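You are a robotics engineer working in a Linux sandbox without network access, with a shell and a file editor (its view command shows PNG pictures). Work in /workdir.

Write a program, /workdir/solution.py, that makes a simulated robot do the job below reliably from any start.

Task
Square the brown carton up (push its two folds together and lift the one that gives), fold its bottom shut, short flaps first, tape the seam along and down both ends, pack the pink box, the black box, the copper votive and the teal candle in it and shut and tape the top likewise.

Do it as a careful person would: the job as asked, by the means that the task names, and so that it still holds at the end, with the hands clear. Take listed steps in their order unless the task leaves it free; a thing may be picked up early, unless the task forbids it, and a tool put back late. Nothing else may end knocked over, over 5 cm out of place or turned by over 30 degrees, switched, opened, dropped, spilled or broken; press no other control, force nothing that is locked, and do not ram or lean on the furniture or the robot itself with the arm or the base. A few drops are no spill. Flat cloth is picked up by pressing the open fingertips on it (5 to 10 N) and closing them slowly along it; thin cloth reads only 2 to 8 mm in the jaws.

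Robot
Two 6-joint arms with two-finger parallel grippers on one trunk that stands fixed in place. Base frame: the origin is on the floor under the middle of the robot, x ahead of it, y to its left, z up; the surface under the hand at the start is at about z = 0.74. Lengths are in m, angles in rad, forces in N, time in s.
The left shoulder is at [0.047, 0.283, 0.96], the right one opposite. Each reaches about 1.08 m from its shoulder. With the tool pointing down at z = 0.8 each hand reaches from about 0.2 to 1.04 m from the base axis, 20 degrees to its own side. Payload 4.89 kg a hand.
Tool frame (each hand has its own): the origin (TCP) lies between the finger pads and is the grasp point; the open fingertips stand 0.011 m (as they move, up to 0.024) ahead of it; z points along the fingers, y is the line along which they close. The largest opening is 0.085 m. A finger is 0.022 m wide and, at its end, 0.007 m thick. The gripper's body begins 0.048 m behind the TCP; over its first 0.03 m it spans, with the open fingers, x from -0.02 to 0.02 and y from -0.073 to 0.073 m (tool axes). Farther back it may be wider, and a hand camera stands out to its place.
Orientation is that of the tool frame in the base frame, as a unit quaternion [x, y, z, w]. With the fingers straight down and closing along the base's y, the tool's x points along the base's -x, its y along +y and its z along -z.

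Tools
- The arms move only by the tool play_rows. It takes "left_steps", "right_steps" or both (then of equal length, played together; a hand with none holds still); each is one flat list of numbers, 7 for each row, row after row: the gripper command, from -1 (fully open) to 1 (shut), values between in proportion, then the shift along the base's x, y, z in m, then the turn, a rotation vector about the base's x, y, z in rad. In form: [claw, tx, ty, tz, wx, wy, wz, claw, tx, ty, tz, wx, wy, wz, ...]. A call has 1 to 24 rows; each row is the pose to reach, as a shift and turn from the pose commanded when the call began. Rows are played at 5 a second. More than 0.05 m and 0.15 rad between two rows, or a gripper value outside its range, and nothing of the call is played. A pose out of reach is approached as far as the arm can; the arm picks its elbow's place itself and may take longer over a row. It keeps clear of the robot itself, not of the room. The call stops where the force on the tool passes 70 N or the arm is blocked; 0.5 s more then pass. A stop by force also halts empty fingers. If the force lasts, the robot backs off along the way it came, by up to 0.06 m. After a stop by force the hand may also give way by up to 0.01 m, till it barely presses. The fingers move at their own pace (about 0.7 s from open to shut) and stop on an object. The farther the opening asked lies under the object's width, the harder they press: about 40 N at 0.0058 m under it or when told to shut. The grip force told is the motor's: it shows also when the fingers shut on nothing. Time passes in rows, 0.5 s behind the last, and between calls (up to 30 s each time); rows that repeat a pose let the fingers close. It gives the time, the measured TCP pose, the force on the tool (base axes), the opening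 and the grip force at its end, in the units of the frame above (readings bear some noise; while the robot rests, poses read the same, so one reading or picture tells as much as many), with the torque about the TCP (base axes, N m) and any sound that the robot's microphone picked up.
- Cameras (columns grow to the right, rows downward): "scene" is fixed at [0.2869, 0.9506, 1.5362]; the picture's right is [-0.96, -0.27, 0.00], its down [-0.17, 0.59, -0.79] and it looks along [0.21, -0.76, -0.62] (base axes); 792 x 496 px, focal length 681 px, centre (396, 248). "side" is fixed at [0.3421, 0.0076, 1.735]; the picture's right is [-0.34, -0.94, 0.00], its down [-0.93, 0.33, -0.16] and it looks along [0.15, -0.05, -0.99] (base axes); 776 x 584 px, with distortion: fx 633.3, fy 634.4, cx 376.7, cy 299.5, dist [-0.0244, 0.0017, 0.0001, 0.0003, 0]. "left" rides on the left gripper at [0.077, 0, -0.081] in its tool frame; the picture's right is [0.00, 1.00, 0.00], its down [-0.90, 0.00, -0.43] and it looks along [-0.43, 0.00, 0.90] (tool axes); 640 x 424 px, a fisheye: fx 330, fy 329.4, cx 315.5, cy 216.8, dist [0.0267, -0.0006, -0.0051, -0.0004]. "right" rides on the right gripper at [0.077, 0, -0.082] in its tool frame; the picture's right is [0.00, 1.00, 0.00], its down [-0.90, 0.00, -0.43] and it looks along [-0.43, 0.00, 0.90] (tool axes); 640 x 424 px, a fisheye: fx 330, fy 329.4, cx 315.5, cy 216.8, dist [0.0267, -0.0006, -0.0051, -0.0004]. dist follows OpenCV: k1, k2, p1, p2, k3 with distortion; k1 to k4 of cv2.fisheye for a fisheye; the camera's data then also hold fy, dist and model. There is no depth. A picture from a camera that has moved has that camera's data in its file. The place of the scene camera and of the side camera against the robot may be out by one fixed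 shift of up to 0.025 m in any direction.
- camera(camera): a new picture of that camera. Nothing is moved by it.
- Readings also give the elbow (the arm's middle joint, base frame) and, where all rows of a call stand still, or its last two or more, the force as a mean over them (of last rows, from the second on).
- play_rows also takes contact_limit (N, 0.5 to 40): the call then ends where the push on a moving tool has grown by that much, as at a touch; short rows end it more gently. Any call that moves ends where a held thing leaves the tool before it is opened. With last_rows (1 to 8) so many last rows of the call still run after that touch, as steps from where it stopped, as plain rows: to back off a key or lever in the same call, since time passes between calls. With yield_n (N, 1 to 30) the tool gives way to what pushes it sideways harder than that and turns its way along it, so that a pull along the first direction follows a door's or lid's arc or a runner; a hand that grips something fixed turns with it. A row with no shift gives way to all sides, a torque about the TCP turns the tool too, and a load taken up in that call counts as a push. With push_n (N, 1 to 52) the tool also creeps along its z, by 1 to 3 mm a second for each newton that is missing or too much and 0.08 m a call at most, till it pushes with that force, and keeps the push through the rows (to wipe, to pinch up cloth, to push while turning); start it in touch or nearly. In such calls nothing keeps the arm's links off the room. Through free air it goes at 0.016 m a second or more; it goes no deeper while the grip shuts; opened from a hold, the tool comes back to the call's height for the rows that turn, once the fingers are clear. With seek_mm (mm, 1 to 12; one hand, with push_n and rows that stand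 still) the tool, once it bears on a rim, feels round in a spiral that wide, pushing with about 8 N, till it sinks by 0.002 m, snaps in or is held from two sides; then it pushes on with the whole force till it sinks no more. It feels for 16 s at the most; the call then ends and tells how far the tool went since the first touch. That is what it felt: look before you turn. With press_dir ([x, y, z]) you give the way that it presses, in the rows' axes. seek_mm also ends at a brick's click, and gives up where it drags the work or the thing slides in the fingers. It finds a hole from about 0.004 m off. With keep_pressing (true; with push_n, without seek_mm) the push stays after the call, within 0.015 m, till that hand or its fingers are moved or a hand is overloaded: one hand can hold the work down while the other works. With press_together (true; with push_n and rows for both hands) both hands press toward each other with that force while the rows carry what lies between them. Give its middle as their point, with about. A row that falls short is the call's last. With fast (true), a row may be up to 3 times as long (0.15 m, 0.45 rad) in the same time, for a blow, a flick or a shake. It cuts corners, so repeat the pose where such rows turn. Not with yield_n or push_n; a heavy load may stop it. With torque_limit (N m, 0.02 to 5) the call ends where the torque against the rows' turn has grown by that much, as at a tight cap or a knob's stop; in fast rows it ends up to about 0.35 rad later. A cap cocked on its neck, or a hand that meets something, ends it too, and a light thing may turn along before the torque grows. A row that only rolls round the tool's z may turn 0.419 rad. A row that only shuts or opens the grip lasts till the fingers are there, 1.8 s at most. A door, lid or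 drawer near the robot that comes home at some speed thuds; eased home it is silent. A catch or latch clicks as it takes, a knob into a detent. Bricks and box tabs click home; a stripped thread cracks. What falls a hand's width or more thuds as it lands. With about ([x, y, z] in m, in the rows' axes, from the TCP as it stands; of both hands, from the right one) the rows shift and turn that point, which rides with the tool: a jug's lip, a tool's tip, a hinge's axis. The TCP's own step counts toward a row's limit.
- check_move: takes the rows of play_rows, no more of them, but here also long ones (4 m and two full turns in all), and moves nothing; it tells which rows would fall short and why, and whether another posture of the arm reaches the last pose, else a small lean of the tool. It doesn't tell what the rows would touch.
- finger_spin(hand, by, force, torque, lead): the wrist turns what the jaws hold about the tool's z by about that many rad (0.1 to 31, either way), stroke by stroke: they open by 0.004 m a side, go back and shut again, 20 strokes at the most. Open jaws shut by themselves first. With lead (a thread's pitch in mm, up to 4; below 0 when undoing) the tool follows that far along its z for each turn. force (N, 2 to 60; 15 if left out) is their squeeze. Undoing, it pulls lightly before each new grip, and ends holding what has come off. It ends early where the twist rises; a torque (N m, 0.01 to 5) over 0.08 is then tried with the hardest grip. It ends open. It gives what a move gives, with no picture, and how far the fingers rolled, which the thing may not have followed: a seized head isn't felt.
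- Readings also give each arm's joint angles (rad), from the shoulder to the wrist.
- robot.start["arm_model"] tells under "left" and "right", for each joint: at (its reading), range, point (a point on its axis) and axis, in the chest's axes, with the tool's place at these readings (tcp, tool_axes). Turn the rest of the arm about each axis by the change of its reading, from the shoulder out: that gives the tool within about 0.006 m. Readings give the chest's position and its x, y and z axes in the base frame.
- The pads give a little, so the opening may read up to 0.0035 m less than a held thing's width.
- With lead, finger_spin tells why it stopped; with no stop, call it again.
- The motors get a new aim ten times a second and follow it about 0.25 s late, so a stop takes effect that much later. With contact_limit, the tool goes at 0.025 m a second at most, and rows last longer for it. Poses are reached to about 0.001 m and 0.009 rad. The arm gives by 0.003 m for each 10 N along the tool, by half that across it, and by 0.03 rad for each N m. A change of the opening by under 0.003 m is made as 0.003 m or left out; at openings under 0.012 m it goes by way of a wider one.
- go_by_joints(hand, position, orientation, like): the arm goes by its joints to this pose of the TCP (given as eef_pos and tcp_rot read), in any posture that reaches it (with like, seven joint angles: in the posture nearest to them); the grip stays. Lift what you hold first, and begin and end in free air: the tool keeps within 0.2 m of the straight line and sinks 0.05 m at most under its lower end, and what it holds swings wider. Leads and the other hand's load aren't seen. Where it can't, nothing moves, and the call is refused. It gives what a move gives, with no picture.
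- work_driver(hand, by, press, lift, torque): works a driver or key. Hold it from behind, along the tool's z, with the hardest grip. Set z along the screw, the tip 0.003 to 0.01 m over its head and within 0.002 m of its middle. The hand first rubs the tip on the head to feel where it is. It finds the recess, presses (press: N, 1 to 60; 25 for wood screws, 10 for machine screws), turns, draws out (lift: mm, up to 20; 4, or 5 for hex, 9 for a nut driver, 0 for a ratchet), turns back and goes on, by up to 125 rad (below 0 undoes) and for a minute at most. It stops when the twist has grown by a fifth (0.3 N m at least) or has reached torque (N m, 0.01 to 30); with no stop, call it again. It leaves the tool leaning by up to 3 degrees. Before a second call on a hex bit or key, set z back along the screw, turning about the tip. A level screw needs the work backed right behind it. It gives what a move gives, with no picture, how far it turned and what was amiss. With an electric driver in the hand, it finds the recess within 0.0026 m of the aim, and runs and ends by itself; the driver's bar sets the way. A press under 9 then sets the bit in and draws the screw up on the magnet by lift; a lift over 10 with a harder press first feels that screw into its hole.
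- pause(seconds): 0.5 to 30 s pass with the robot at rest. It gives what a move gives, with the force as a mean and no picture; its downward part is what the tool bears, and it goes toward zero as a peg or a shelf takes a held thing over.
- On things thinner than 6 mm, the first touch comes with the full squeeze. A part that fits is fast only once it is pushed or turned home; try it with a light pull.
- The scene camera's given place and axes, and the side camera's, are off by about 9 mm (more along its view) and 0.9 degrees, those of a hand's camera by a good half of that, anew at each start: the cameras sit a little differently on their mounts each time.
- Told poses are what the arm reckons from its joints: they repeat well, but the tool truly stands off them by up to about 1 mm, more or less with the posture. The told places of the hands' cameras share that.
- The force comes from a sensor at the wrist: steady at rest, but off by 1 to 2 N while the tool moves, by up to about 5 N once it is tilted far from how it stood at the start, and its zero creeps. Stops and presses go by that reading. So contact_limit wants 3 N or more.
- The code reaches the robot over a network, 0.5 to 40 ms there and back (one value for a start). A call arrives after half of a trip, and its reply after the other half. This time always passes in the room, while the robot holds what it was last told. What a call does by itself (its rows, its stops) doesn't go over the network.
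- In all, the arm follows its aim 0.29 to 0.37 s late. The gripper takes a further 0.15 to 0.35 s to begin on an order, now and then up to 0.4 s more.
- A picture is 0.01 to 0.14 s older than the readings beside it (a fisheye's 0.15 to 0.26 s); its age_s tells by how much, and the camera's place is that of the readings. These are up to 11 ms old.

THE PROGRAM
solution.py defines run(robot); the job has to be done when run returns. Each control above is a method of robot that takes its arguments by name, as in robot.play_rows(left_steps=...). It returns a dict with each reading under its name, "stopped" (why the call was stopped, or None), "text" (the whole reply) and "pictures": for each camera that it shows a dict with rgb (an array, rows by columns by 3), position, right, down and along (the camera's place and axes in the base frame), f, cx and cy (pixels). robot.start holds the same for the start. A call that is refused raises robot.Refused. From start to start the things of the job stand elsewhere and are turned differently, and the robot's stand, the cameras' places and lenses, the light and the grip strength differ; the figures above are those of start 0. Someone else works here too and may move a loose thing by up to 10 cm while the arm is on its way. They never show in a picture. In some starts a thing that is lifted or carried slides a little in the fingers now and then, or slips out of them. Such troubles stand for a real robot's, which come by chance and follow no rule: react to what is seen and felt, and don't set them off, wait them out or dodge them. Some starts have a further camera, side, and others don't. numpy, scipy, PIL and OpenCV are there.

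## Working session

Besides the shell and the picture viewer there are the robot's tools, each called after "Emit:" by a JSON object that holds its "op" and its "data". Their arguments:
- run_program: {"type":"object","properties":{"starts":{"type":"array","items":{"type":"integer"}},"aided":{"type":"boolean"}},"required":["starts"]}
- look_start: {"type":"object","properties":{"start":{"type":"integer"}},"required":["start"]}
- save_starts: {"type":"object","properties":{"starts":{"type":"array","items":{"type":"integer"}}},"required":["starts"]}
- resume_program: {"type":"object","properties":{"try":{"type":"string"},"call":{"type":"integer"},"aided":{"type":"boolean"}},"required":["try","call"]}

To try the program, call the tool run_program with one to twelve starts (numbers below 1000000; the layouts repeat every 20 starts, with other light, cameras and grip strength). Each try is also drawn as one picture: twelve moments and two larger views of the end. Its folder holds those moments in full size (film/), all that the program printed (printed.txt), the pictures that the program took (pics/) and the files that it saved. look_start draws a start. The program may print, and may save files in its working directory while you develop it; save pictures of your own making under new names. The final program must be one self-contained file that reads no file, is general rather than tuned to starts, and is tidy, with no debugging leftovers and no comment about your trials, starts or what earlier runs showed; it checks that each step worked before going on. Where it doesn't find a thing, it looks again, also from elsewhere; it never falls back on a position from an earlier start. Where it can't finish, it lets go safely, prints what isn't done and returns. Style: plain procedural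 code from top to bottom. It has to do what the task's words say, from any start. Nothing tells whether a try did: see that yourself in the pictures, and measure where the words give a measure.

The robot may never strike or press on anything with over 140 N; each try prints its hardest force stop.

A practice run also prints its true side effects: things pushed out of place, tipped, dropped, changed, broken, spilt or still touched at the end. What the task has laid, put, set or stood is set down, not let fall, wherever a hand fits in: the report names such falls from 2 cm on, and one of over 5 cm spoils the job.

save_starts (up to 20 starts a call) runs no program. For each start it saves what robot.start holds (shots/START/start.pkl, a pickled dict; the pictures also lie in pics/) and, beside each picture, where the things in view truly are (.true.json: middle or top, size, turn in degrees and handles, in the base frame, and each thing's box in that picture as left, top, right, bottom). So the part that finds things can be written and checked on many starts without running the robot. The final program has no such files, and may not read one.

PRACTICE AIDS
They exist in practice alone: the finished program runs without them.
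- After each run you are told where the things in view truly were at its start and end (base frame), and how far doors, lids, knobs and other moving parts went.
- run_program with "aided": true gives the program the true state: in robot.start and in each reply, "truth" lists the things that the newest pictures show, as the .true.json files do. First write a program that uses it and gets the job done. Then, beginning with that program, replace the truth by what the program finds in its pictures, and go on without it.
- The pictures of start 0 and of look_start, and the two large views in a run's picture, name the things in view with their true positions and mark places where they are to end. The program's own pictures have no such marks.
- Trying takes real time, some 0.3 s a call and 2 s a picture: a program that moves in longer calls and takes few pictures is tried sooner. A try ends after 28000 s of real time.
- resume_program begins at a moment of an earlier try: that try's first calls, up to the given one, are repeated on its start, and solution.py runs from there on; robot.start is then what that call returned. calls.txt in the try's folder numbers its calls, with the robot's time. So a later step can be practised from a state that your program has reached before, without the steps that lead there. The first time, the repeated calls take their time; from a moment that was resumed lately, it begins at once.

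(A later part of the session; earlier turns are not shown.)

```bash
cd /workdir && wc -l src/*.py && cat src/p6_plan.py
```

```text
   196 src/p0_base.py
   203 src/p1_arm.py
   110 src/p2_see.py
   253 src/p3_fit.py
   172 src/p4_moves.py
   228 src/p5_find.py
   289 src/p6_plan.py
   589 src/p7_job.py
    40 src/p9_run.py
    79 src/x_dev.py
  2159 total
# ---------------------------------------------------------------- choosing where to work

def leg(left=None, right=None, gaps=(0, 0), load=None):
    """A stretch of work to be checked for room: each hand's poses and opening, and what the left hand carries.

    A left hand with no poses waits at AWAY."""
    poses = {hand: np.reshape(T, (-1, 4, 4)) for hand, T in zip(HANDS, (left, right)) if T is not None}
    return poses, dict(zip(HANDS, gaps)), {'left': load}


def least_room(frames, legs, blocks, least=None):
    """For each frame, the least room that the arms have on these legs; frames with none are not followed up."""
    least = np.full(len(frames), 0.04) if least is None else least.copy()
    for poses, gaps, loads in legs:
        alive = np.flatnonzero(least > 0)
        for part in np.array_split(alive, len(alive) // 400 + 1) if len(alive) else ():
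            q = {hand: solve_joints(hand, frames[part, None] @ T) for hand, T in poses.items()}
            free = room({'left': solve_joints('left', AWAY), **q}, blocks, gaps, loads).min(1)
            for angles in q.values():
                free[(np.abs(np.diff(angles, axis=1)) > 2.6).any((1, 2))] = -1
            least[part] = np.minimum(least[part], free)
    return least


def low_balls(legs, bulk):
    """Those balls, of the hands on these legs and of the carton's bulk, that come low enough to meet a good."""
    balls = np.concatenate([bulk] + [carried(T, hand_balls(gaps[hand])).reshape(-1, 4) for poses, gaps, _ in legs
                                     for hand, T in poses.items()])
    return balls[balls[:, 2] - balls[:, 3] < 0.085]


def goods_near(balls, margin):
    """For each good, whether it stands within this margin of balls[..., n, 4]."""
    return np.stack([ball_gap(balls, [W['blocks'][name]]) < margin for name in GOODS], -1)


def table_room(frames, x, y):
    """How far a rectangle of these half sizes stays inside the table's front and right edges."""
    corners = carried(inv(W['things']['table']) @ frames, np.c_[rectangle(-x, x, -y, y, 0), np.zeros(4)])
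    return corners[..., :2].min((-1, -2))


def closing_legs(hinge, splay):
    short, straddle = short_flaps_path(hinge, splay), straddle_path(hinge)
    left, right = left_flap_path(hinge, splay), right_flap_path(hinge, splay)
    return [leg(*zip(*short[:2], short[-1])), leg(short[-1][0], [straddle[0], straddle[-1]], (0, WIDE)),
            leg(left[:2] + left[-1:], straddle[-1], (0, WIDE)), leg(left[-1], right[:2] + right[-1:], (0, 0.06))]


def taping_legs(hinge):
    first = [taping_pose(hinge, *at) for at in ((-0.145, 0.01, 15), (-0.135, -0.05, 15), (-0.122, -0.047, 15, 11),
                                                (-0.045, 0.012, -3))]
    second = [taping_pose(hinge, *at) for at in ((-0.04, 0.012, -5), (0.135, 0.01, -50), (0.124, -0.056, -50),
                                                 (0.124, -0.056, -50, -11), (0.125, -0.056, -35), (0.155, -0.05, -35))]
    return [leg(second, side_hold(hinge), (0.022, 0), gun_load(GUN_LEAN)),
            leg(first, right_flap_path(hinge, 0)[-1], (0.022, 0.06), gun_load(GUN_LEAN)),
            leg([truing_pose(hinge, gap) for gap in (0.07, 0)], right_flap_path(hinge, 0)[-1], (0.022, 0.06), gun_load(GUN_LEAN))]


def tumble_legs(spread):
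    base = up(TABLE)
    paths = [inv(base) @ tumble_path(k, base, base, spread, 0.012)[0][::5] for k in (1, 0)]
    return [leg(*zip(up(0.06) @ path[0], *path), gaps=(0.06, 0.06)) for path in paths]


def packing_legs():
    splays = [leg(*zip(*splay_path(out)[::6])) for out in (X, Y)]
    return splays + [leg(right=[up(h) @ packed_pose(name) @ good_grip(name) for h in (0, 0.2)], gaps=(0, 0.055))
                     for name in GOODS]


def stations():
    """Where to fold, tape and pack the carton, best first; with the way to squeeze it there and the low balls of that work."""
    places = grid(0.54, 0.08, 0.2, 0.2, 0.02)
    frames = vec([pose(place) @ turn(Z, yaw) for place in places for yaw in range(-8, 49, 8)])
    fixed = obstacles('carton', *GOODS)
    bulk = np.r_[box_balls(0.125, 0.1, 0.01, 0.26), box_balls(0.145, 0.12, 0.15, 0.19), box_balls(0.145, 0.09, 0.02, 0.2)]
    least = np.minimum(table_room(frames, 0.115, 0.09), ball_gap(carried(frames, bulk), fixed)).clip(max=0.02)
    for hinge, spin in ((UPRIGHT, 0), (BOTTOM_UP, 0), (BOTTOM_UP, 4)):
        least = least_room(frames @ turn(Z, spin), taping_legs(hinge), obstacles('carton', 'gun', *GOODS), least)
    least = least_room(frames, closing_legs(UPRIGHT, 25) + closing_legs(BOTTOM_UP, 0) + packing_legs(), fixed, least)
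    options = []
    for spread in (45, 32):
        free = least_room(frames, tumble_legs(spread), fixed, least)
        around = uniform_filter(free.clip(0).reshape(21, 21, -1), 3, mode='constant').ravel()
        balls = low_balls(tumble_legs(spread) + taping_legs(BOTTOM_UP), bulk)
        for i in np.flatnonzero(free > 0):
            placed = carried(frames[i], balls)
            options.append((free[i] + around[i] - 0.006 * goods_near(placed, 0.012).sum(), frames[i], spread, placed))
    return [option[1:] for option in sorted(options, key=lambda option: -option[0])]


def upend_room(lying, station, slant, blocks):
    """The least room while the sleeve is taken from where it lies to the station, and the low balls of that."""
    frames = upend_frames(lying, station)
    pairs = [[frames[0] @ T for T in pinch_pair(slant, 0.065)]]
    pairs += [[frame @ T for T in pinch_pair(slant)] for frame in frames[:2] + frames[3::2] + frames[-1:]]
    legs = [leg(*zip(*pairs, [station @ T for T in pinch_pair(slant, 0.06)]), gaps=(0.046, 0.046))]
    bulk = carried(vec(frames), box_balls(0.11, 0.085, 0.002, 0.26))
    free = min(least_room(np.eye(4)[None], legs, blocks)[0], ball_gap(bulk[1:], blocks).min())
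    lowered = [({hand: up(-TABLE) @ T for hand, T in poses.items()}, gaps, loads) for poses, gaps, loads in legs]
    return free, low_balls(lowered, bulk[1:].reshape(-1, 4) - (0, 0, TABLE, 0)) + (0, 0, TABLE, 0)


def best_upending(lying, station, blocks):
    """That room and those balls for the best slant of the hands, and the slant."""
    return max(((*upend_room(lying, station, slant, blocks), slant) for slant in (45, 50, 56, 64)),
               key=lambda found: min(found[0], 0.02))


SQUARED = shift(0, -0.06, 0)


def choose_opening_place(flat, station, taken):
    """Where to square the flat carton up, as near as may be to where it lies.

    Also returns the goods in the way of that, and the low balls of that and of standing the carton on end."""
    frames = vec([pose(place) @ turn(Z, heading(flat) + spin) for place in grid(*flat[:2, 3], 0.16, 0.14, 0.02)
                  for spin in range(-32, 33, 8)])
    way, spin = norm(frames[:, :2, 3] - flat[:2, 3], axis=1), np.tile(np.abs(range(-32, 33, 8)), len(frames) // 9)
    slid = way + spin > 1e-6
    fixed = obstacles('carton', *GOODS)
    sheet = vec([(x, y, 0.006, 0) for x in np.linspace(-0.131, 0.131, 10) for y in np.linspace(-0.185, 0.185, 14)])
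    arcs = [squaring_pair(2, -0.006)] + [squaring_pair(angle, 0) for angle in (14, 45, 100)]
    legs = [leg(*zip(*arcs), gaps=(0.05, 0.05)), leg(right=pressing_path(), gaps=(0, 0.05))]
    least = np.where(slid, ball_gap(carried(frames, sheet), fixed) - 0.006, 1)
    least = least_room(frames, legs, fixed, np.minimum(least, table_room(frames, 0.07, 0.19)).clip(max=0.02))
    least[slid] = least_room(frames, [leg(*slide_pair(0.01))], fixed, least)[slid] - 0.006
    alive = np.flatnonzero(least > 0.002)
    near = goods_near(carried(frames[alive], low_balls(legs, sheet[:0])), 0.004)
    near[slid[alive]] |= goods_near(carried(frames[alive][slid[alive]], low_balls(legs, sheet)), 0.008)
    for share in (0.25, 0.5, 0.75):
        passing = vec([blend(flat, T, share) for T in frames[alive]]).reshape(-1, 4, 4)
        near |= goods_near(carried(passing, sheet), 0.0) & slid[alive, None]
    costs = slid[alive] + 8 * way[alive] + 0.02 * spin[alive] + 1.5 * (near & ~taken).sum(1) + 60 * (0.012 - least[alive]).clip(0)
    options = []
    for k in np.argsort(costs):
        if options and costs[k] > min(option[0] for option in options):
            break
        frame = frames[alive[k]]
        free, balls = min((best_upending(frame @ SQUARED @ shift(0, aside, 0), station, fixed)[:2] for aside in (-0.018, 0.012)),
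                          key=lambda found: found[0])
        if free > 0.002 and ball_gap(carried(blend(flat, frame, 0.5), sheet), fixed) > -0.002:
            more = goods_near(balls, 0.008) & ~near[k]
            options.append((costs[k] + 1.5 * (more & ~taken).sum() + 100 * max(0.015 - free, 0), frame, near[k],
                            np.r_[balls, carried(frame, low_balls(legs, sheet)), carried(blend(flat, frame, 0.5), sheet)]))
    if not options:
        raise Stuck('no place to square the carton up at')
    return min(options, key=lambda option: option[0])[1:]


def grasp_legs(name, hold):
    return [leg(right=[up(height) @ hold for height in (0, 0.03, 0.08, 0.2)], gaps=(0, GOODS[name][2] + 0.014))]


def choose_grasp(name, odd=False, but=(), blocked=()):
    """How a good is best gripped: its frame, turned, the hand's pose in that frame, and the room there.

    An odd grip, which will not do for packing, may be off the middle, shallow and tilted, and may brush other goods.
    Poses like those in which the hand was blocked are left out."""
    _, length, _, height = GOODS[name]
    frames = vec([W['things'][name] @ turn(Z, spin) for spin in range(0, 360, 180 if length else 15)])
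    oddities = itertools.product((0, -0.01, 0.01, -0.02, 0.02) if length else [0], (0, SPOTS[name][2] - 0.014), (0, -10, 10, -20))
    options = []
    for offset, rise, tilt in oddities if odd else [(0, 0, 0)]:
        hold = shift(offset, 0, rise) @ turn(Y, tilt, (0, 0, height - SPOTS[name][2])) @ good_grip(name)
        free = least_room(frames, grasp_legs(name, hold), obstacles(name, *but)) + 0.007 * odd
        free = least_room(frames, grasp_legs(name, hold), obstacles(*GOODS, *but), free)
        for T in blocked:
            free[norm((frames @ hold - T) @ (0.075, 0, -0.1, 1), axis=1) < 0.015] = -1
        twist = np.nan_to_num(np.abs(solve_joints('right', frames @ hold)[:, 5]), nan=9)
        merit = np.minimum(free, 0.012) - 0.0005 * twist - 0.1 * abs(offset) - 0.15 * rise - 0.0001 * abs(tilt) - (free < 0.002)
        options += zip(merit, frames, [hold] * len(frames), free)
    return max(options, key=lambda option: option[0])[1:]


def gun_room(frames, slant):
    """The room that the left hand has at this slant to take the gun up from each of these frames."""
    hand = gun_grip(slant)
    return least_room(frames, [leg([hand, hand @ up(-0.06), up(0.05) @ hand @ up(-0.06), up(0.17) @ hand], gaps=(0.06, 0))],
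                      obstacles('gun'))


def gun_slant(gun):
    """The most slanting hand that reaches the gun's handle."""
    return max(range(GUN_LEAN, -5, -5), key=lambda slant: min(gun_room(gun[None], slant)[0], 0.01))


def choose_drag():
    """The pose in which the shut left hand presses on the gun's hub, and the shortest way to where the handle can be gripped."""
    gun, blocks = W['things']['gun'], obstacles('gun')
    ways = grid(0, 0, 0.18, 0.18, 0.015) * (1, 1, 0)
    frames = vec([shift(way) @ gun for way in ways])
    free = np.maximum(gun_room(frames, 0), gun_room(frames, 10))
    free = np.min([free, table_room(frames, 0.06, 0.06), ball_gap(carried(frames, GUN_BALLS), blocks) + 0.01], 0)
    for share in (0.33, 0.67):
        free = np.minimum(free, ball_gap(carried(vec([shift(share * way) @ gun for way in ways]), GUN_BALLS), blocks) + 0.025)
    for way in sorted(ways[free > 0.015], key=norm)[:20]:
        hands = vec([tip(apply(gun, HUB), lean(tilt, way), turn(Z, spin)[:3, 0]) for tilt in (10, 25)
                     for spin in range(0, 360, 30)])
        ends = [np.eye(4), up(0.06), shift(way), up(0.06) @ shift(way)]
        rooms = np.min([least_room(end @ hands, [leg(np.eye(4))], blocks) for end in ends], 0)
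        if rooms.max() > 0.005:
            return hands[rooms.argmax()], way
    raise Stuck('no room to take the tape gun')


def open_carton(station):
    """The room that the carton takes while it is packed."""
    return hull(station, np.concatenate(carton_shape(UPRIGHT, 0, *[-25] * 4)) * (1.06, 1.08, 1))


def choose_parking(name):
    """A spot for a good that is out of the way of all the work, and where it can be set down and gripped again; or None."""
    _, length, width, height = GOODS[name]
    frames = vec([pose(place) @ turn(Z, spin) for place in table_places(0.015) for spin in range(0, 360, 30)])
    half, radius = max(length - width, 0) / 2, width * (0.65 if length else 0.5)
    ends = carried(frames, vec((half, 0, 0.01, radius), (-half, 0, 0.01, radius)))
    local = apply(inv(W['things']['table']), frames[:, :3, 3])
    least = np.min([ball_gap(ends, obstacles(name)) - 0.015, local[:, :2].min(1) - 0.035, 0.56 - local[:, 0]], 0).clip(max=0.012)
    least = least_room(frames, grasp_legs(name, good_grip(name)), obstacles(name) + [open_carton(W['station'])], least)
    least = least_room(frames, grasp_legs(name, choose_grasp(name, True)[1]), obstacles(name), least)
    earlier = [other for other in list(GOODS)[:list(GOODS).index(name)] if other in W['blocks']]
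    work = np.concatenate([W['work']] + [carried(np.matmul(*choose_grasp(other, True, ['carton', name])[:2]),
                                                 hand_balls(GOODS[other][2] + 0.014))
                                         for other in earlier])
    spread = work[:, 3] ** 2 - (work[:, 2] - TABLE - height - 0.01).clip(0) ** 2
    work = np.c_[work[:, :2], np.full(len(work), TABLE + 0.01), np.sqrt(spread.clip(0))][spread >= 0]
    for part in np.array_split(np.flatnonzero(least > 0), 20):
        least[part] = np.minimum(least[part], pair_gap(ends[part], work[None]) - 0.01)
    if least.max() <= 0.002:
        return None
    distance = norm(frames[:, :3, 3] - W['things'][name][:3, 3], axis=1)
    return frames[np.argmax(np.where(least > 0.002, least - 0.01 * distance, -1))]


def in_the_way(work, margin):
    """For each good, whether it is this near the work's balls or has too little room to be gripped beside the open carton."""
    carton, W['blocks']['carton'] = W['blocks']['carton'], open_carton(W['station'])
    cramped = [choose_grasp(name, but=GOODS)[2] < margin * 0.4 for name in GOODS]
    W['blocks']['carton'] = carton
    return goods_near(work, margin) | cramped


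def plan_parking(wanted, urgent):
    """Spots for as many of the wanted goods as can be moved, in the order of moving; each is noted as standing there."""
    waiting, moves = [name for name, flag in zip(GOODS, wanted) if flag], []
    while waiting:
        rooms = {name: choose_grasp(name, True)[2] for name in waiting}
        name = max(waiting, key=lambda name: rooms[name] + (rooms[name] > 0.012 and urgent[list(GOODS).index(name)]))
        waiting.remove(name)
        spot = choose_parking(name) if rooms[name] > 0.002 else None
        if spot is not None:
            moves.append((name, spot))
            place_thing(name, spot)
    return moves


def plan_clearing(upending):
    """The goods to put aside for the work at the station, with their spots; and whether that leaves none in the way."""
    W['work'] = W['work at the station']
    if upending:
        W['work'] = np.r_[W['work'], best_upending(W['things']['carton'], W['station'], obstacles('carton', *GOODS))[1]]
    things, blocks = dict(W['things']), dict(W['blocks'])
    moves = plan_parking(in_the_way(W['work'], 0.005), goods_near(W['work'], 0.005))
    clear = not goods_near(W['work'], 0).any()
    W.update(things=things, blocks=blocks)
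    return moves, clear


def plan_work():
    """Choose the station. Returns where to square the carton up, and the goods to put aside first with their spots."""
    things, blocks = W['things'], W['blocks']
    for W['station'], W['spread'], work in stations()[:12]:
        W.update({'things': dict(things), 'blocks': dict(blocks), 'work at the station': work})
        try:
            place, near, more = choose_opening_place(things['flat'], W['station'], in_the_way(work, 0.012))
            W['work'] = np.r_[work, more]
            moves = plan_parking(in_the_way(work, 0.012) | near | goods_near(more, 0.008), near)
            place_carton('lying', place @ SQUARED)
            if all(name in dict(moves) for name, flag in zip(GOODS, near) if flag) and plan_clearing(True)[1]:
                return place, moves
        except Stuck:
            continue
        finally:
            W.update(things=things, blocks=blocks)
    raise Stuck('no place to work at')
```

```bash
cd /workdir && cat src/p0_base.py src/p1_arm.py
```

```text
"""Set up a flat carton, tape its bottom, pack four goods in it and tape its top, with two arms."""
import itertools

import cv2
import numpy as np
from scipy.ndimage import uniform_filter
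from scipy.optimize import least_squares
from scipy.spatial import ConvexHull
from scipy.spatial.transform import Rotation

X, Y, Z = np.eye(3)
HANDS = ('left', 'right')
SIDE = {'left': 1, 'right': -1}
WIDE = 0.085
TABLE = 0.74

# What the program knows: the last readings, what it has commanded, and where things are.
W = {}


class Stuck(Exception):
    """A step did not work and cannot be made good."""


# ---------------------------------------------------------------- poses

inv = np.linalg.inv
norm = np.linalg.norm


def vec(*values):
    return np.array(values[0] if len(values) == 1 else values, float)


def unit(v):
    return vec(v) / np.maximum(norm(v, axis=-1, keepdims=True), 1e-12)


def sin(degrees):
    return np.sin(np.radians(degrees))


def cos(degrees):
    return np.cos(np.radians(degrees))


def pose(place, axes=np.eye(3)):
    T = np.eye(4)
    T[:3, :3], T[:3, 3] = axes, place
    return T


def shift(*way):
    return pose(vec(*way))


def up(height):
    return shift(0, 0, height)


def turn(axis, degrees, point=(0, 0, 0)):
    R = Rotation.from_rotvec(unit(axis) * np.radians(degrees)).as_matrix()
    return pose(vec(point) - R @ vec(point), R)


def flat_pose(x, y, yaw):
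    """A frame on the table top."""
    return shift(x, y, TABLE) @ turn(Z, yaw)


def heading(T):
    return np.degrees(np.arctan2(T[1, 0], T[0, 0]))


def wrap(degrees, period=360):
    return (degrees + period / 2) % period - period / 2


def apply(T, points):
    return vec(points) @ T[:3, :3].T + T[:3, 3]


def tool(place, z, x):
    z = unit(z)
    x = unit(x - z * (x @ z))
    return pose(place, np.c_[x, np.cross(z, x), z])


def tip_ahead(opening):
    """How far the fingertips stand ahead of the TCP."""
    return np.sqrt(0.057 ** 2 - (opening / 2 - 0.005) ** 2) - 0.0325


def tip(place, z, x, opening=0.0):
    """The tool pose that has the middle between the fingertips at this place."""
    return tool(vec(place) - unit(z) * tip_ahead(opening), z, x)


def lean(degrees, toward):
    """The way the fingers point when the hand leans over from the vertical."""
    return -Z * cos(degrees) - unit(toward) * sin(degrees)


def between(T0, T1):
    return T1[:3, 3] - T0[:3, 3], Rotation.from_matrix(T1[:3, :3] @ T0[:3, :3].T).as_rotvec()


def blend(T0, T1, share):
    way, spin = between(T0, T1)
    return pose(T0[:3, 3] + share * way, Rotation.from_rotvec(share * spin).as_matrix() @ T0[:3, :3])


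# ---------------------------------------------------------------- talking to the robot

def note(reply, settle=()):
    """Keep the readings; for the hands in settle, further moves count from where they truly are."""
    if 'left_eef_pos' in reply:
        W['reply'] = {key: value for key, value in reply.items() if key != 'pictures'}
        for hand in HANDS:
            W['at'][hand] = pose(reply[hand + '_eef_pos'], Rotation.from_quat(reply[hand + '_tcp_rot']).as_matrix())
            if hand in settle:
                W['aim'][hand] = W['at'][hand]


def force(hand):
    return vec(W['reply'][hand + '_contact_force'])


def opening(hand):
    return W['reply'][hand + '_opening']


def grip_force(hand):
    return W['reply'][hand + '_finger_force']


def gripping(hand):
    return grip_force(hand) > 2 and opening(hand) > 0.0008


def heard(sound):
    return ' '.join(W['heard']).count(sound)


def play(rows, **options):
    """Play one pose a row for each hand given. Returns why the robot stopped, or None."""
    total = len(next(iter(rows.values())))
    done = 0
    while done < total:
        count = int(np.ceil((total - done) / np.ceil((total - done) / 24)))
        steps = {}
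        for hand, poses in rows.items():
            claw = float(np.clip(1 - 2 * W['grip'][hand] / WIDE, -1, 1))
            steps[hand + '_steps'] = [float(value) for T in poses[done:done + count]
                                      for value in (claw, *np.concatenate(between(W['aim'][hand], T)))]
        reply = W['robot'].play_rows(**steps, **options)
        done += count
        W['aim'].update({hand: poses[done - 1] for hand, poses in rows.items()})
        stop = reply['stopped'] or ('out of reach' if 'hand out of reach' in reply['text'] else None)
        note(reply, HANDS if reply['stopped'] else rows if stop else ())
        W['heard'] += [line for line in reply['text'].split('\n') if line.startswith('heard')]
        for hand in W['load']:
            W['lost'] = W['at'][hand] if gripping(hand) or stop else W['lost']
        if stop and 'held thing left' in stop and all(gripping(hand) for hand in W['load'] if hand in stop.split(':')[0]):
            row = done - count + int(stop.split()[3]) - 1
            return move(**{hand: poses[row:] for hand, poses in rows.items()}, step=0.049, **options)
        if stop:
            return stop
    return None


def move(left=None, right=None, step=0.04, hold=0, **options):
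    """Go straight from pose to pose, both hands in step. Returns why the robot stopped, or None."""
    paths = {hand: [path] if np.ndim(path) == 2 else list(path)
             for hand, path in zip(HANDS, (left, right)) if path is not None}
    length = max(map(len, paths.values()))
    paths = {hand: [W['aim'][hand]] + path + path[-1:] * (length - len(path)) for hand, path in paths.items()}
    rows = {hand: [] for hand in paths}
    for i in range(length):
        legs = [between(path[i], path[i + 1]) for path in paths.values()]
        count = int(max(max(norm(way) / step, norm(spin) / 0.145) for way, spin in legs) - 1e-6) + 1
        for hand, path in paths.items():
            rows[hand] += [blend(path[i], path[i + 1], (k + 1) / count) for k in range(count)]
    return play({hand: poses + poses[-1:] * hold for hand, poses in rows.items()}, **options)


def must(stop, doing):
    if stop:
        raise Stuck('%s: %s' % (doing, stop))


def grip(hold=3, **openings):
    W['grip'].update(openings)
    return move(**{hand: W['aim'][hand] for hand in openings}, hold=hold)


# ---------------------------------------------------------------- the arms and the room they need

UPPER_ARM, FOREARM, WRIST_OFFSET, WRIST_LINK, HAND_LENGTH = 0.425, 0.392, 0.134, 0.1, 0.242


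def skeleton(hand, q):
    """The tool poses, and balls round the arm's links, for joint angles q[..., 6]."""
    side, base = SIDE[hand], W['base'][hand]
    pan, shoulder, elbow, wrist, swivel, roll = np.moveaxis(q, -1, 0)[..., None]
    out = np.cos(pan) * X - side * np.sin(pan) * Y
    inward = -np.sin(pan) * X - side * np.cos(pan) * Y
    upper, fore, back = (np.sin(a) * out + np.cos(a) * Z for a in (shoulder, shoulder + elbow, shoulder + elbow - wrist))
    link = side * np.cross(back, inward)
    z = np.cos(swivel) * inward - np.sin(swivel) * back
    x = side * np.sin(roll) * np.cross(z, link) - np.cos(roll) * link
    p_elbow = base + UPPER_ARM * upper
    p_wrist = p_elbow + FOREARM * fore
    p_link = p_wrist + WRIST_OFFSET * inward
    p_hand = p_link + WRIST_LINK * link
    T = np.zeros(q.shape[:-1] + (4, 4))
    T[..., :3, :], T[..., 3, 3] = np.stack([x, np.cross(z, x), z, p_hand + HAND_LENGTH * z], -1), 1
    balls = [base + 0.138 * inward + k * UPPER_ARM * upper for k in np.linspace(0, 1, 7)]
    balls += [p_elbow + 0.07 * inward, p_elbow + 0.01 * inward]
    balls += [p_elbow + 0.007 * inward + k * FOREARM * fore for k in np.linspace(1 / 7, 1, 7)]
    balls += [p_wrist - 0.02 * inward, p_wrist + 0.06 * inward, p_link - 0.02 * link, p_link + 0.04 * link]
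    balls += [p_hand + k * z for k in (-0.02, 0.03, 0.08)]
    return T, np.stack(balls, -2)


ARM_RADII = vec([0.088, 0.08, 0.08, 0.085, 0.09, 0.095, 0.104, 0.062, 0.06] + [0.044] * 7 + [0.046] * 4 + [0.046, 0.043, 0.043])


def solve_joints(hand, T):
    """Joint angles for tool poses T[..., 4, 4], with the elbow up; nan where the arm is too short."""
    side = SIDE[hand]
    x, z = T[..., :3, 0], T[..., :3, 2]
    d = T[..., :3, 3] - HAND_LENGTH * z - W['base'][hand]
    with np.errstate(invalid='ignore'):
        radius = np.sqrt(d[..., 0] ** 2 + d[..., 1] ** 2 - WRIST_OFFSET ** 2)
        pan = -side * np.arctan2(d[..., 1], d[..., 0]) - np.arctan2(WRIST_OFFSET, radius)
        out = np.cos(pan)[..., None] * X - side * np.sin(pan)[..., None] * Y
        inward = -np.sin(pan)[..., None] * X - side * np.cos(pan)[..., None] * Y
        swivel = np.arccos(np.sum(z * inward, -1))
        pitch = np.arctan2(-np.sum(z * out, -1), -z[..., 2])
        link = np.cos(pitch)[..., None] * out - np.sin(pitch)[..., None] * Z
        a, b = radius - WRIST_LINK * np.cos(pitch), d[..., 2] + WRIST_LINK * np.sin(pitch)
        elbow = np.arccos((a * a + b * b - UPPER_ARM ** 2 - FOREARM ** 2) / (2 * UPPER_ARM * FOREARM))
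    shoulder = np.arctan2(a, b) - np.arctan2(FOREARM * np.sin(elbow), UPPER_ARM + FOREARM * np.cos(elbow))
    roll = np.arctan2(side * np.sum(x * np.cross(z, link), -1), -np.sum(x * link, -1))
    return np.stack([pan, shoulder, elbow, shoulder + elbow - pitch, swivel, roll], -1)


def hand_balls(gap):
    """Balls (x, y, z, radius) round the gripper and its camera, in the tool frame."""
    end, half = tip_ahead(gap), gap / 2
    finger = [(x, half + 0.0035, end - 0.004, 0.005) for x in (-0.007, 0.007)]
    finger += [(x, half + 0.007, end - 0.018, 0.009) for x in (-0.004, 0.004)]
    joint, knuckle = vec(0, half + 0.019, end - 0.059, 0.014), vec(0, 0.049 + min(gap / 7, 0.008), -0.07 - 0.28 * gap, 0.014)
    finger += [(0, half + 0.007, end - 0.036, 0.013), (0, half / 2 + 0.012, -0.055, 0.02), joint, (joint + knuckle) / 2, knuckle]
    body = [(0, 0, -0.085, 0.034), (0, 0, -0.12, 0.04), (-0.032, 0, -0.105, 0.027), (0.075, 0, -0.097, 0.027),
            (0.045, 0, -0.108, 0.024)]
    return vec(body + finger + [(x, -y, z, r) for x, y, z, r in finger])


def block(T, size):
    """An obstacle, as the six planes of a box that stands on the origin of frame T."""
    normals = np.r_[T[:3, :3].T, -T[:3, :3].T]
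    reach = vec(size[0] / 2, size[1] / 2, size[2], size[0] / 2, size[1] / 2, 0)
    return np.c_[normals, -normals @ T[:3, 3] - reach]


def ball_gap(balls, obstacles):
    """How far balls[..., n, 4] stay from the nearest obstacle."""
    gap = np.full(balls.shape[:-2], np.inf)
    for planes in obstacles:
        outside = (balls[..., :3] @ planes[:, :3].T + planes[:, 3]).max(-1)
        gap = np.minimum(gap, (outside - balls[..., 3]).min(-1))
    return gap


def pair_gap(a, b):
    squares = (np.sum(a[..., :3] ** 2, -1)[..., :, None] + np.sum(b[..., :3] ** 2, -1)[..., None, :]
               - 2 * a[..., :3] @ np.swapaxes(b[..., :3], -1, -2))
    return (np.sqrt(np.abs(squares)) - a[..., :, None, 3] - b[..., None, :, 3]).min((-1, -2))


def carried(T, balls):
    """Balls that ride with the poses T[..., 4, 4]."""
    centres = balls[:, :3] @ np.swapaxes(T[..., :3, :3], -1, -2) + T[..., None, :3, 3]
    return np.concatenate([centres, np.broadcast_to(balls[:, 3:], centres.shape[:-1] + (1,))], -1)


def arm_balls(hand, q, gap, load=None):
    T, centres = skeleton(hand, q)
    arm = np.concatenate([centres, np.broadcast_to(ARM_RADII[:, None], centres.shape[:-1] + (1,))], -1)
    return np.concatenate([arm, carried(T, hand_balls(gap) if load is None else np.r_[hand_balls(gap), load])], -2)


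def arm_room(hand, q, balls, obstacles):
    """The least room that an arm has to obstacles, to itself, to its joints' limits and to a wrist right over the shoulder."""
    low, high = W['limits'][hand]
    bend = q[..., 1] + q[..., 2]
    radius = UPPER_ARM * np.sin(q[..., 1]) + FOREARM * np.sin(bend) + WRIST_LINK * np.cos(bend - q[..., 3])
    slack = np.minimum(np.minimum(q - low, high - q).min(-1) * 0.3, radius - 0.1)
    own = np.minimum(pair_gap(balls[..., :5, :], balls[..., 18:, :]), pair_gap(balls[..., 9:17, :], balls[..., 23:, :]) + 0.015)
    table = (balls[..., 2] - balls[..., 3]).min(-1) - TABLE + 0.025
    return np.nan_to_num(np.min([slack, own, table, ball_gap(balls, obstacles)], 0), nan=-1)


def room(q, obstacles, gaps, loads=None, only=None):
    """The least room that the arms (or only one of them) have at joint angles q[hand][..., 6]."""
    balls = {hand: arm_balls(hand, q[hand], gaps[hand], (loads or {}).get(hand)) for hand in q}
    least = [arm_room(hand, q[hand], balls[hand], obstacles) for hand in q if only in (None, hand)]
    if len(q) == 2:
        least.append(np.nan_to_num(pair_gap(balls['left'], balls['right']), nan=-1))
    return np.min(np.broadcast_arrays(*least), 0)


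def obstacles(*but):
    return [planes for name, planes in W['blocks'].items() if name not in but]


def joint_route(start, goal, blocks, gaps, moving):
    """Corner points (12 angles each) of a short way between two postures that keeps clear of everything."""
    only = None if moving.all() else HANDS[int(moving[6])]

    def judge(corners):
        share = np.linspace(0, 1, 15)[:, None]
        q = (corners[:, :-1, None] * (1 - share) + corners[:, 1:, None] * share).reshape(len(corners), -1, 12)
        free = room({'left': q[..., :6], 'right': q[..., 6:]}, blocks, gaps, W['load'], only)
        near = np.minimum(free[:, :1] + 0.05 * np.abs(q - start).max(-1), free[:, -1:] + 0.05 * np.abs(q - goal).max(-1))
        lack = np.maximum(np.minimum(0.03, near - 0.003) - free, 0).max(1)
        return norm(np.diff(corners, axis=1), axis=-1).sum(-1) + norm(corners - straight, axis=-1).sum(-1) / 4 + 150 * lack, lack

    best = straight = np.linspace(start, goal, 4)
    cost, lack = (value[0] for value in judge(best[None]))
    dice = np.random.default_rng(0)
    spread = moving * np.tile([0.3, 0.25, 0.25, 0.35, 0.35, 0.4], 2)
    for attempt in range(18 if lack > 0.002 else 0):
        if attempt > 4 and lack < 0.006:
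            break
        corners = best + dice.uniform(0, 1, (60, 4, 1)) ** 2 * (straight - best) * (attempt % 2)
        if attempt % 4 == 0 and lack > 0.002:
            share = np.repeat(np.sort(dice.choice([0, 0.3, 0.7, 1], (60, 2, 2)), 1), 6, 2)
            corners[:, 1:3] = start + share * (goal - start)
            corners[:, 1:3, [1, 7]] -= moving[[1, 7]] * dice.uniform(0, 0.4, (60, 1, 2))
        corners[:, 1:3] += dice.normal(size=(60, 2, 12)) * spread * dice.uniform(0, 1, (60, 1, 1)) ** (2 + 2 * (attempt % 2))
        costs, lacks = judge(corners)
        if costs.min() < cost:
            best, cost, lack = corners[costs.argmin()], costs.min(), lacks[costs.argmin()]
    if lack > 0.024:
        raise Stuck('no free way for the arms')
    return best


def travel(left=None, right=None, but=(), **openings):
    """Take the hands through free air to these poses, round whatever stands in the way."""
    goals = {hand: T for hand, T in zip(HANDS, (left, right)) if T is not None}
    gaps = {hand: max(opening(hand), openings.get(hand + '_gap', 0)) for hand in HANDS}
    W['grip'].update({key[:-4]: value for key, value in openings.items()})
    for _ in range(3):
        start = np.concatenate([solve_joints(hand, W['aim'][hand]) for hand in HANDS])
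        goal = np.concatenate([solve_joints(hand, goals.get(hand, W['aim'][hand])) for hand in HANDS])
        if np.isnan(goal + start).any():
            raise Stuck('a pose is out of reach')
        moving = np.abs(goal - start).reshape(2, 6).max(1) > 0.01
        corners = joint_route(start, goal, obstacles(*but), gaps, np.repeat(moving, 6)) if moving.any() else [start, goal]
        fine = np.concatenate([np.linspace(a, b, 80) for a, b in zip(corners, corners[1:])])
        poses = {hand: skeleton(hand, fine[:, 6 * i:6 * i + 6])[0] for i, hand in enumerate(HANDS) if hand in goals}
        effort = [np.abs(np.diff(fine, axis=0)).max(1) / 0.16]
        for T in poses.values():
            effort.append(norm(np.diff(T[:, :3, 3], axis=0), axis=1) / 0.042)
            effort.append(norm(np.diff(T[:, :3, :3], axis=0), axis=(1, 2)) / np.sqrt(2) / 0.125)
        spent = np.r_[0, np.cumsum(np.max(effort, 0))]
        picks = np.searchsorted(spent, np.linspace(0, spent[-1], int(spent[-1]) + 2)[1:-1])
        stop = move(**{hand: [*T[picks], goals[hand]] for hand, T in poses.items()}, step=0.049, hold=2)
        if not stop:
            note(W['reply'], goals)
            return
        if 'held thing left' in stop:
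            break
    must(stop, 'on the way')


def start_up(robot):
    """Note how the robot is built and how it stands."""
    W.update(robot=robot, heard=[], lost=np.eye(4))
    W.update({key: {} for key in ('at', 'aim', 'grip', 'load', 'base', 'limits', 'mount', 'askew', 'things')})
    note(robot.start, HANDS)
    for hand in HANDS:
        model = robot.start['arm_model'][hand]
        W['grip'][hand] = opening(hand)
        W['base'][hand] = vec(robot.start['chest position']) + model['point'][0]
        W['mount'][hand] = inv(W['at'][hand]) @ camera_pose(robot.start['pictures'][hand])
        W['askew'][hand] = np.eye(4)
        W['limits'][hand] = np.delete(model['range'], 2, 0).T
        W['limits'][hand][:, 4] = np.radians([12, 168])
        W['limits'][hand][0, 1:3] = np.radians([-55, 15])
        W['limits'][hand][1, 2] = np.radians(160.5)
    W['blocks'] = {'bench': block(up(0.7), (0.35, 1.3, 0.1)), 'mast': block(shift(-0.08, 0, 0.7), (0.01, 0.01, 1.2)),
                   'head': block(shift(-0.02, 0, 1.49), (0.16, 0.18, 0.17))}
```

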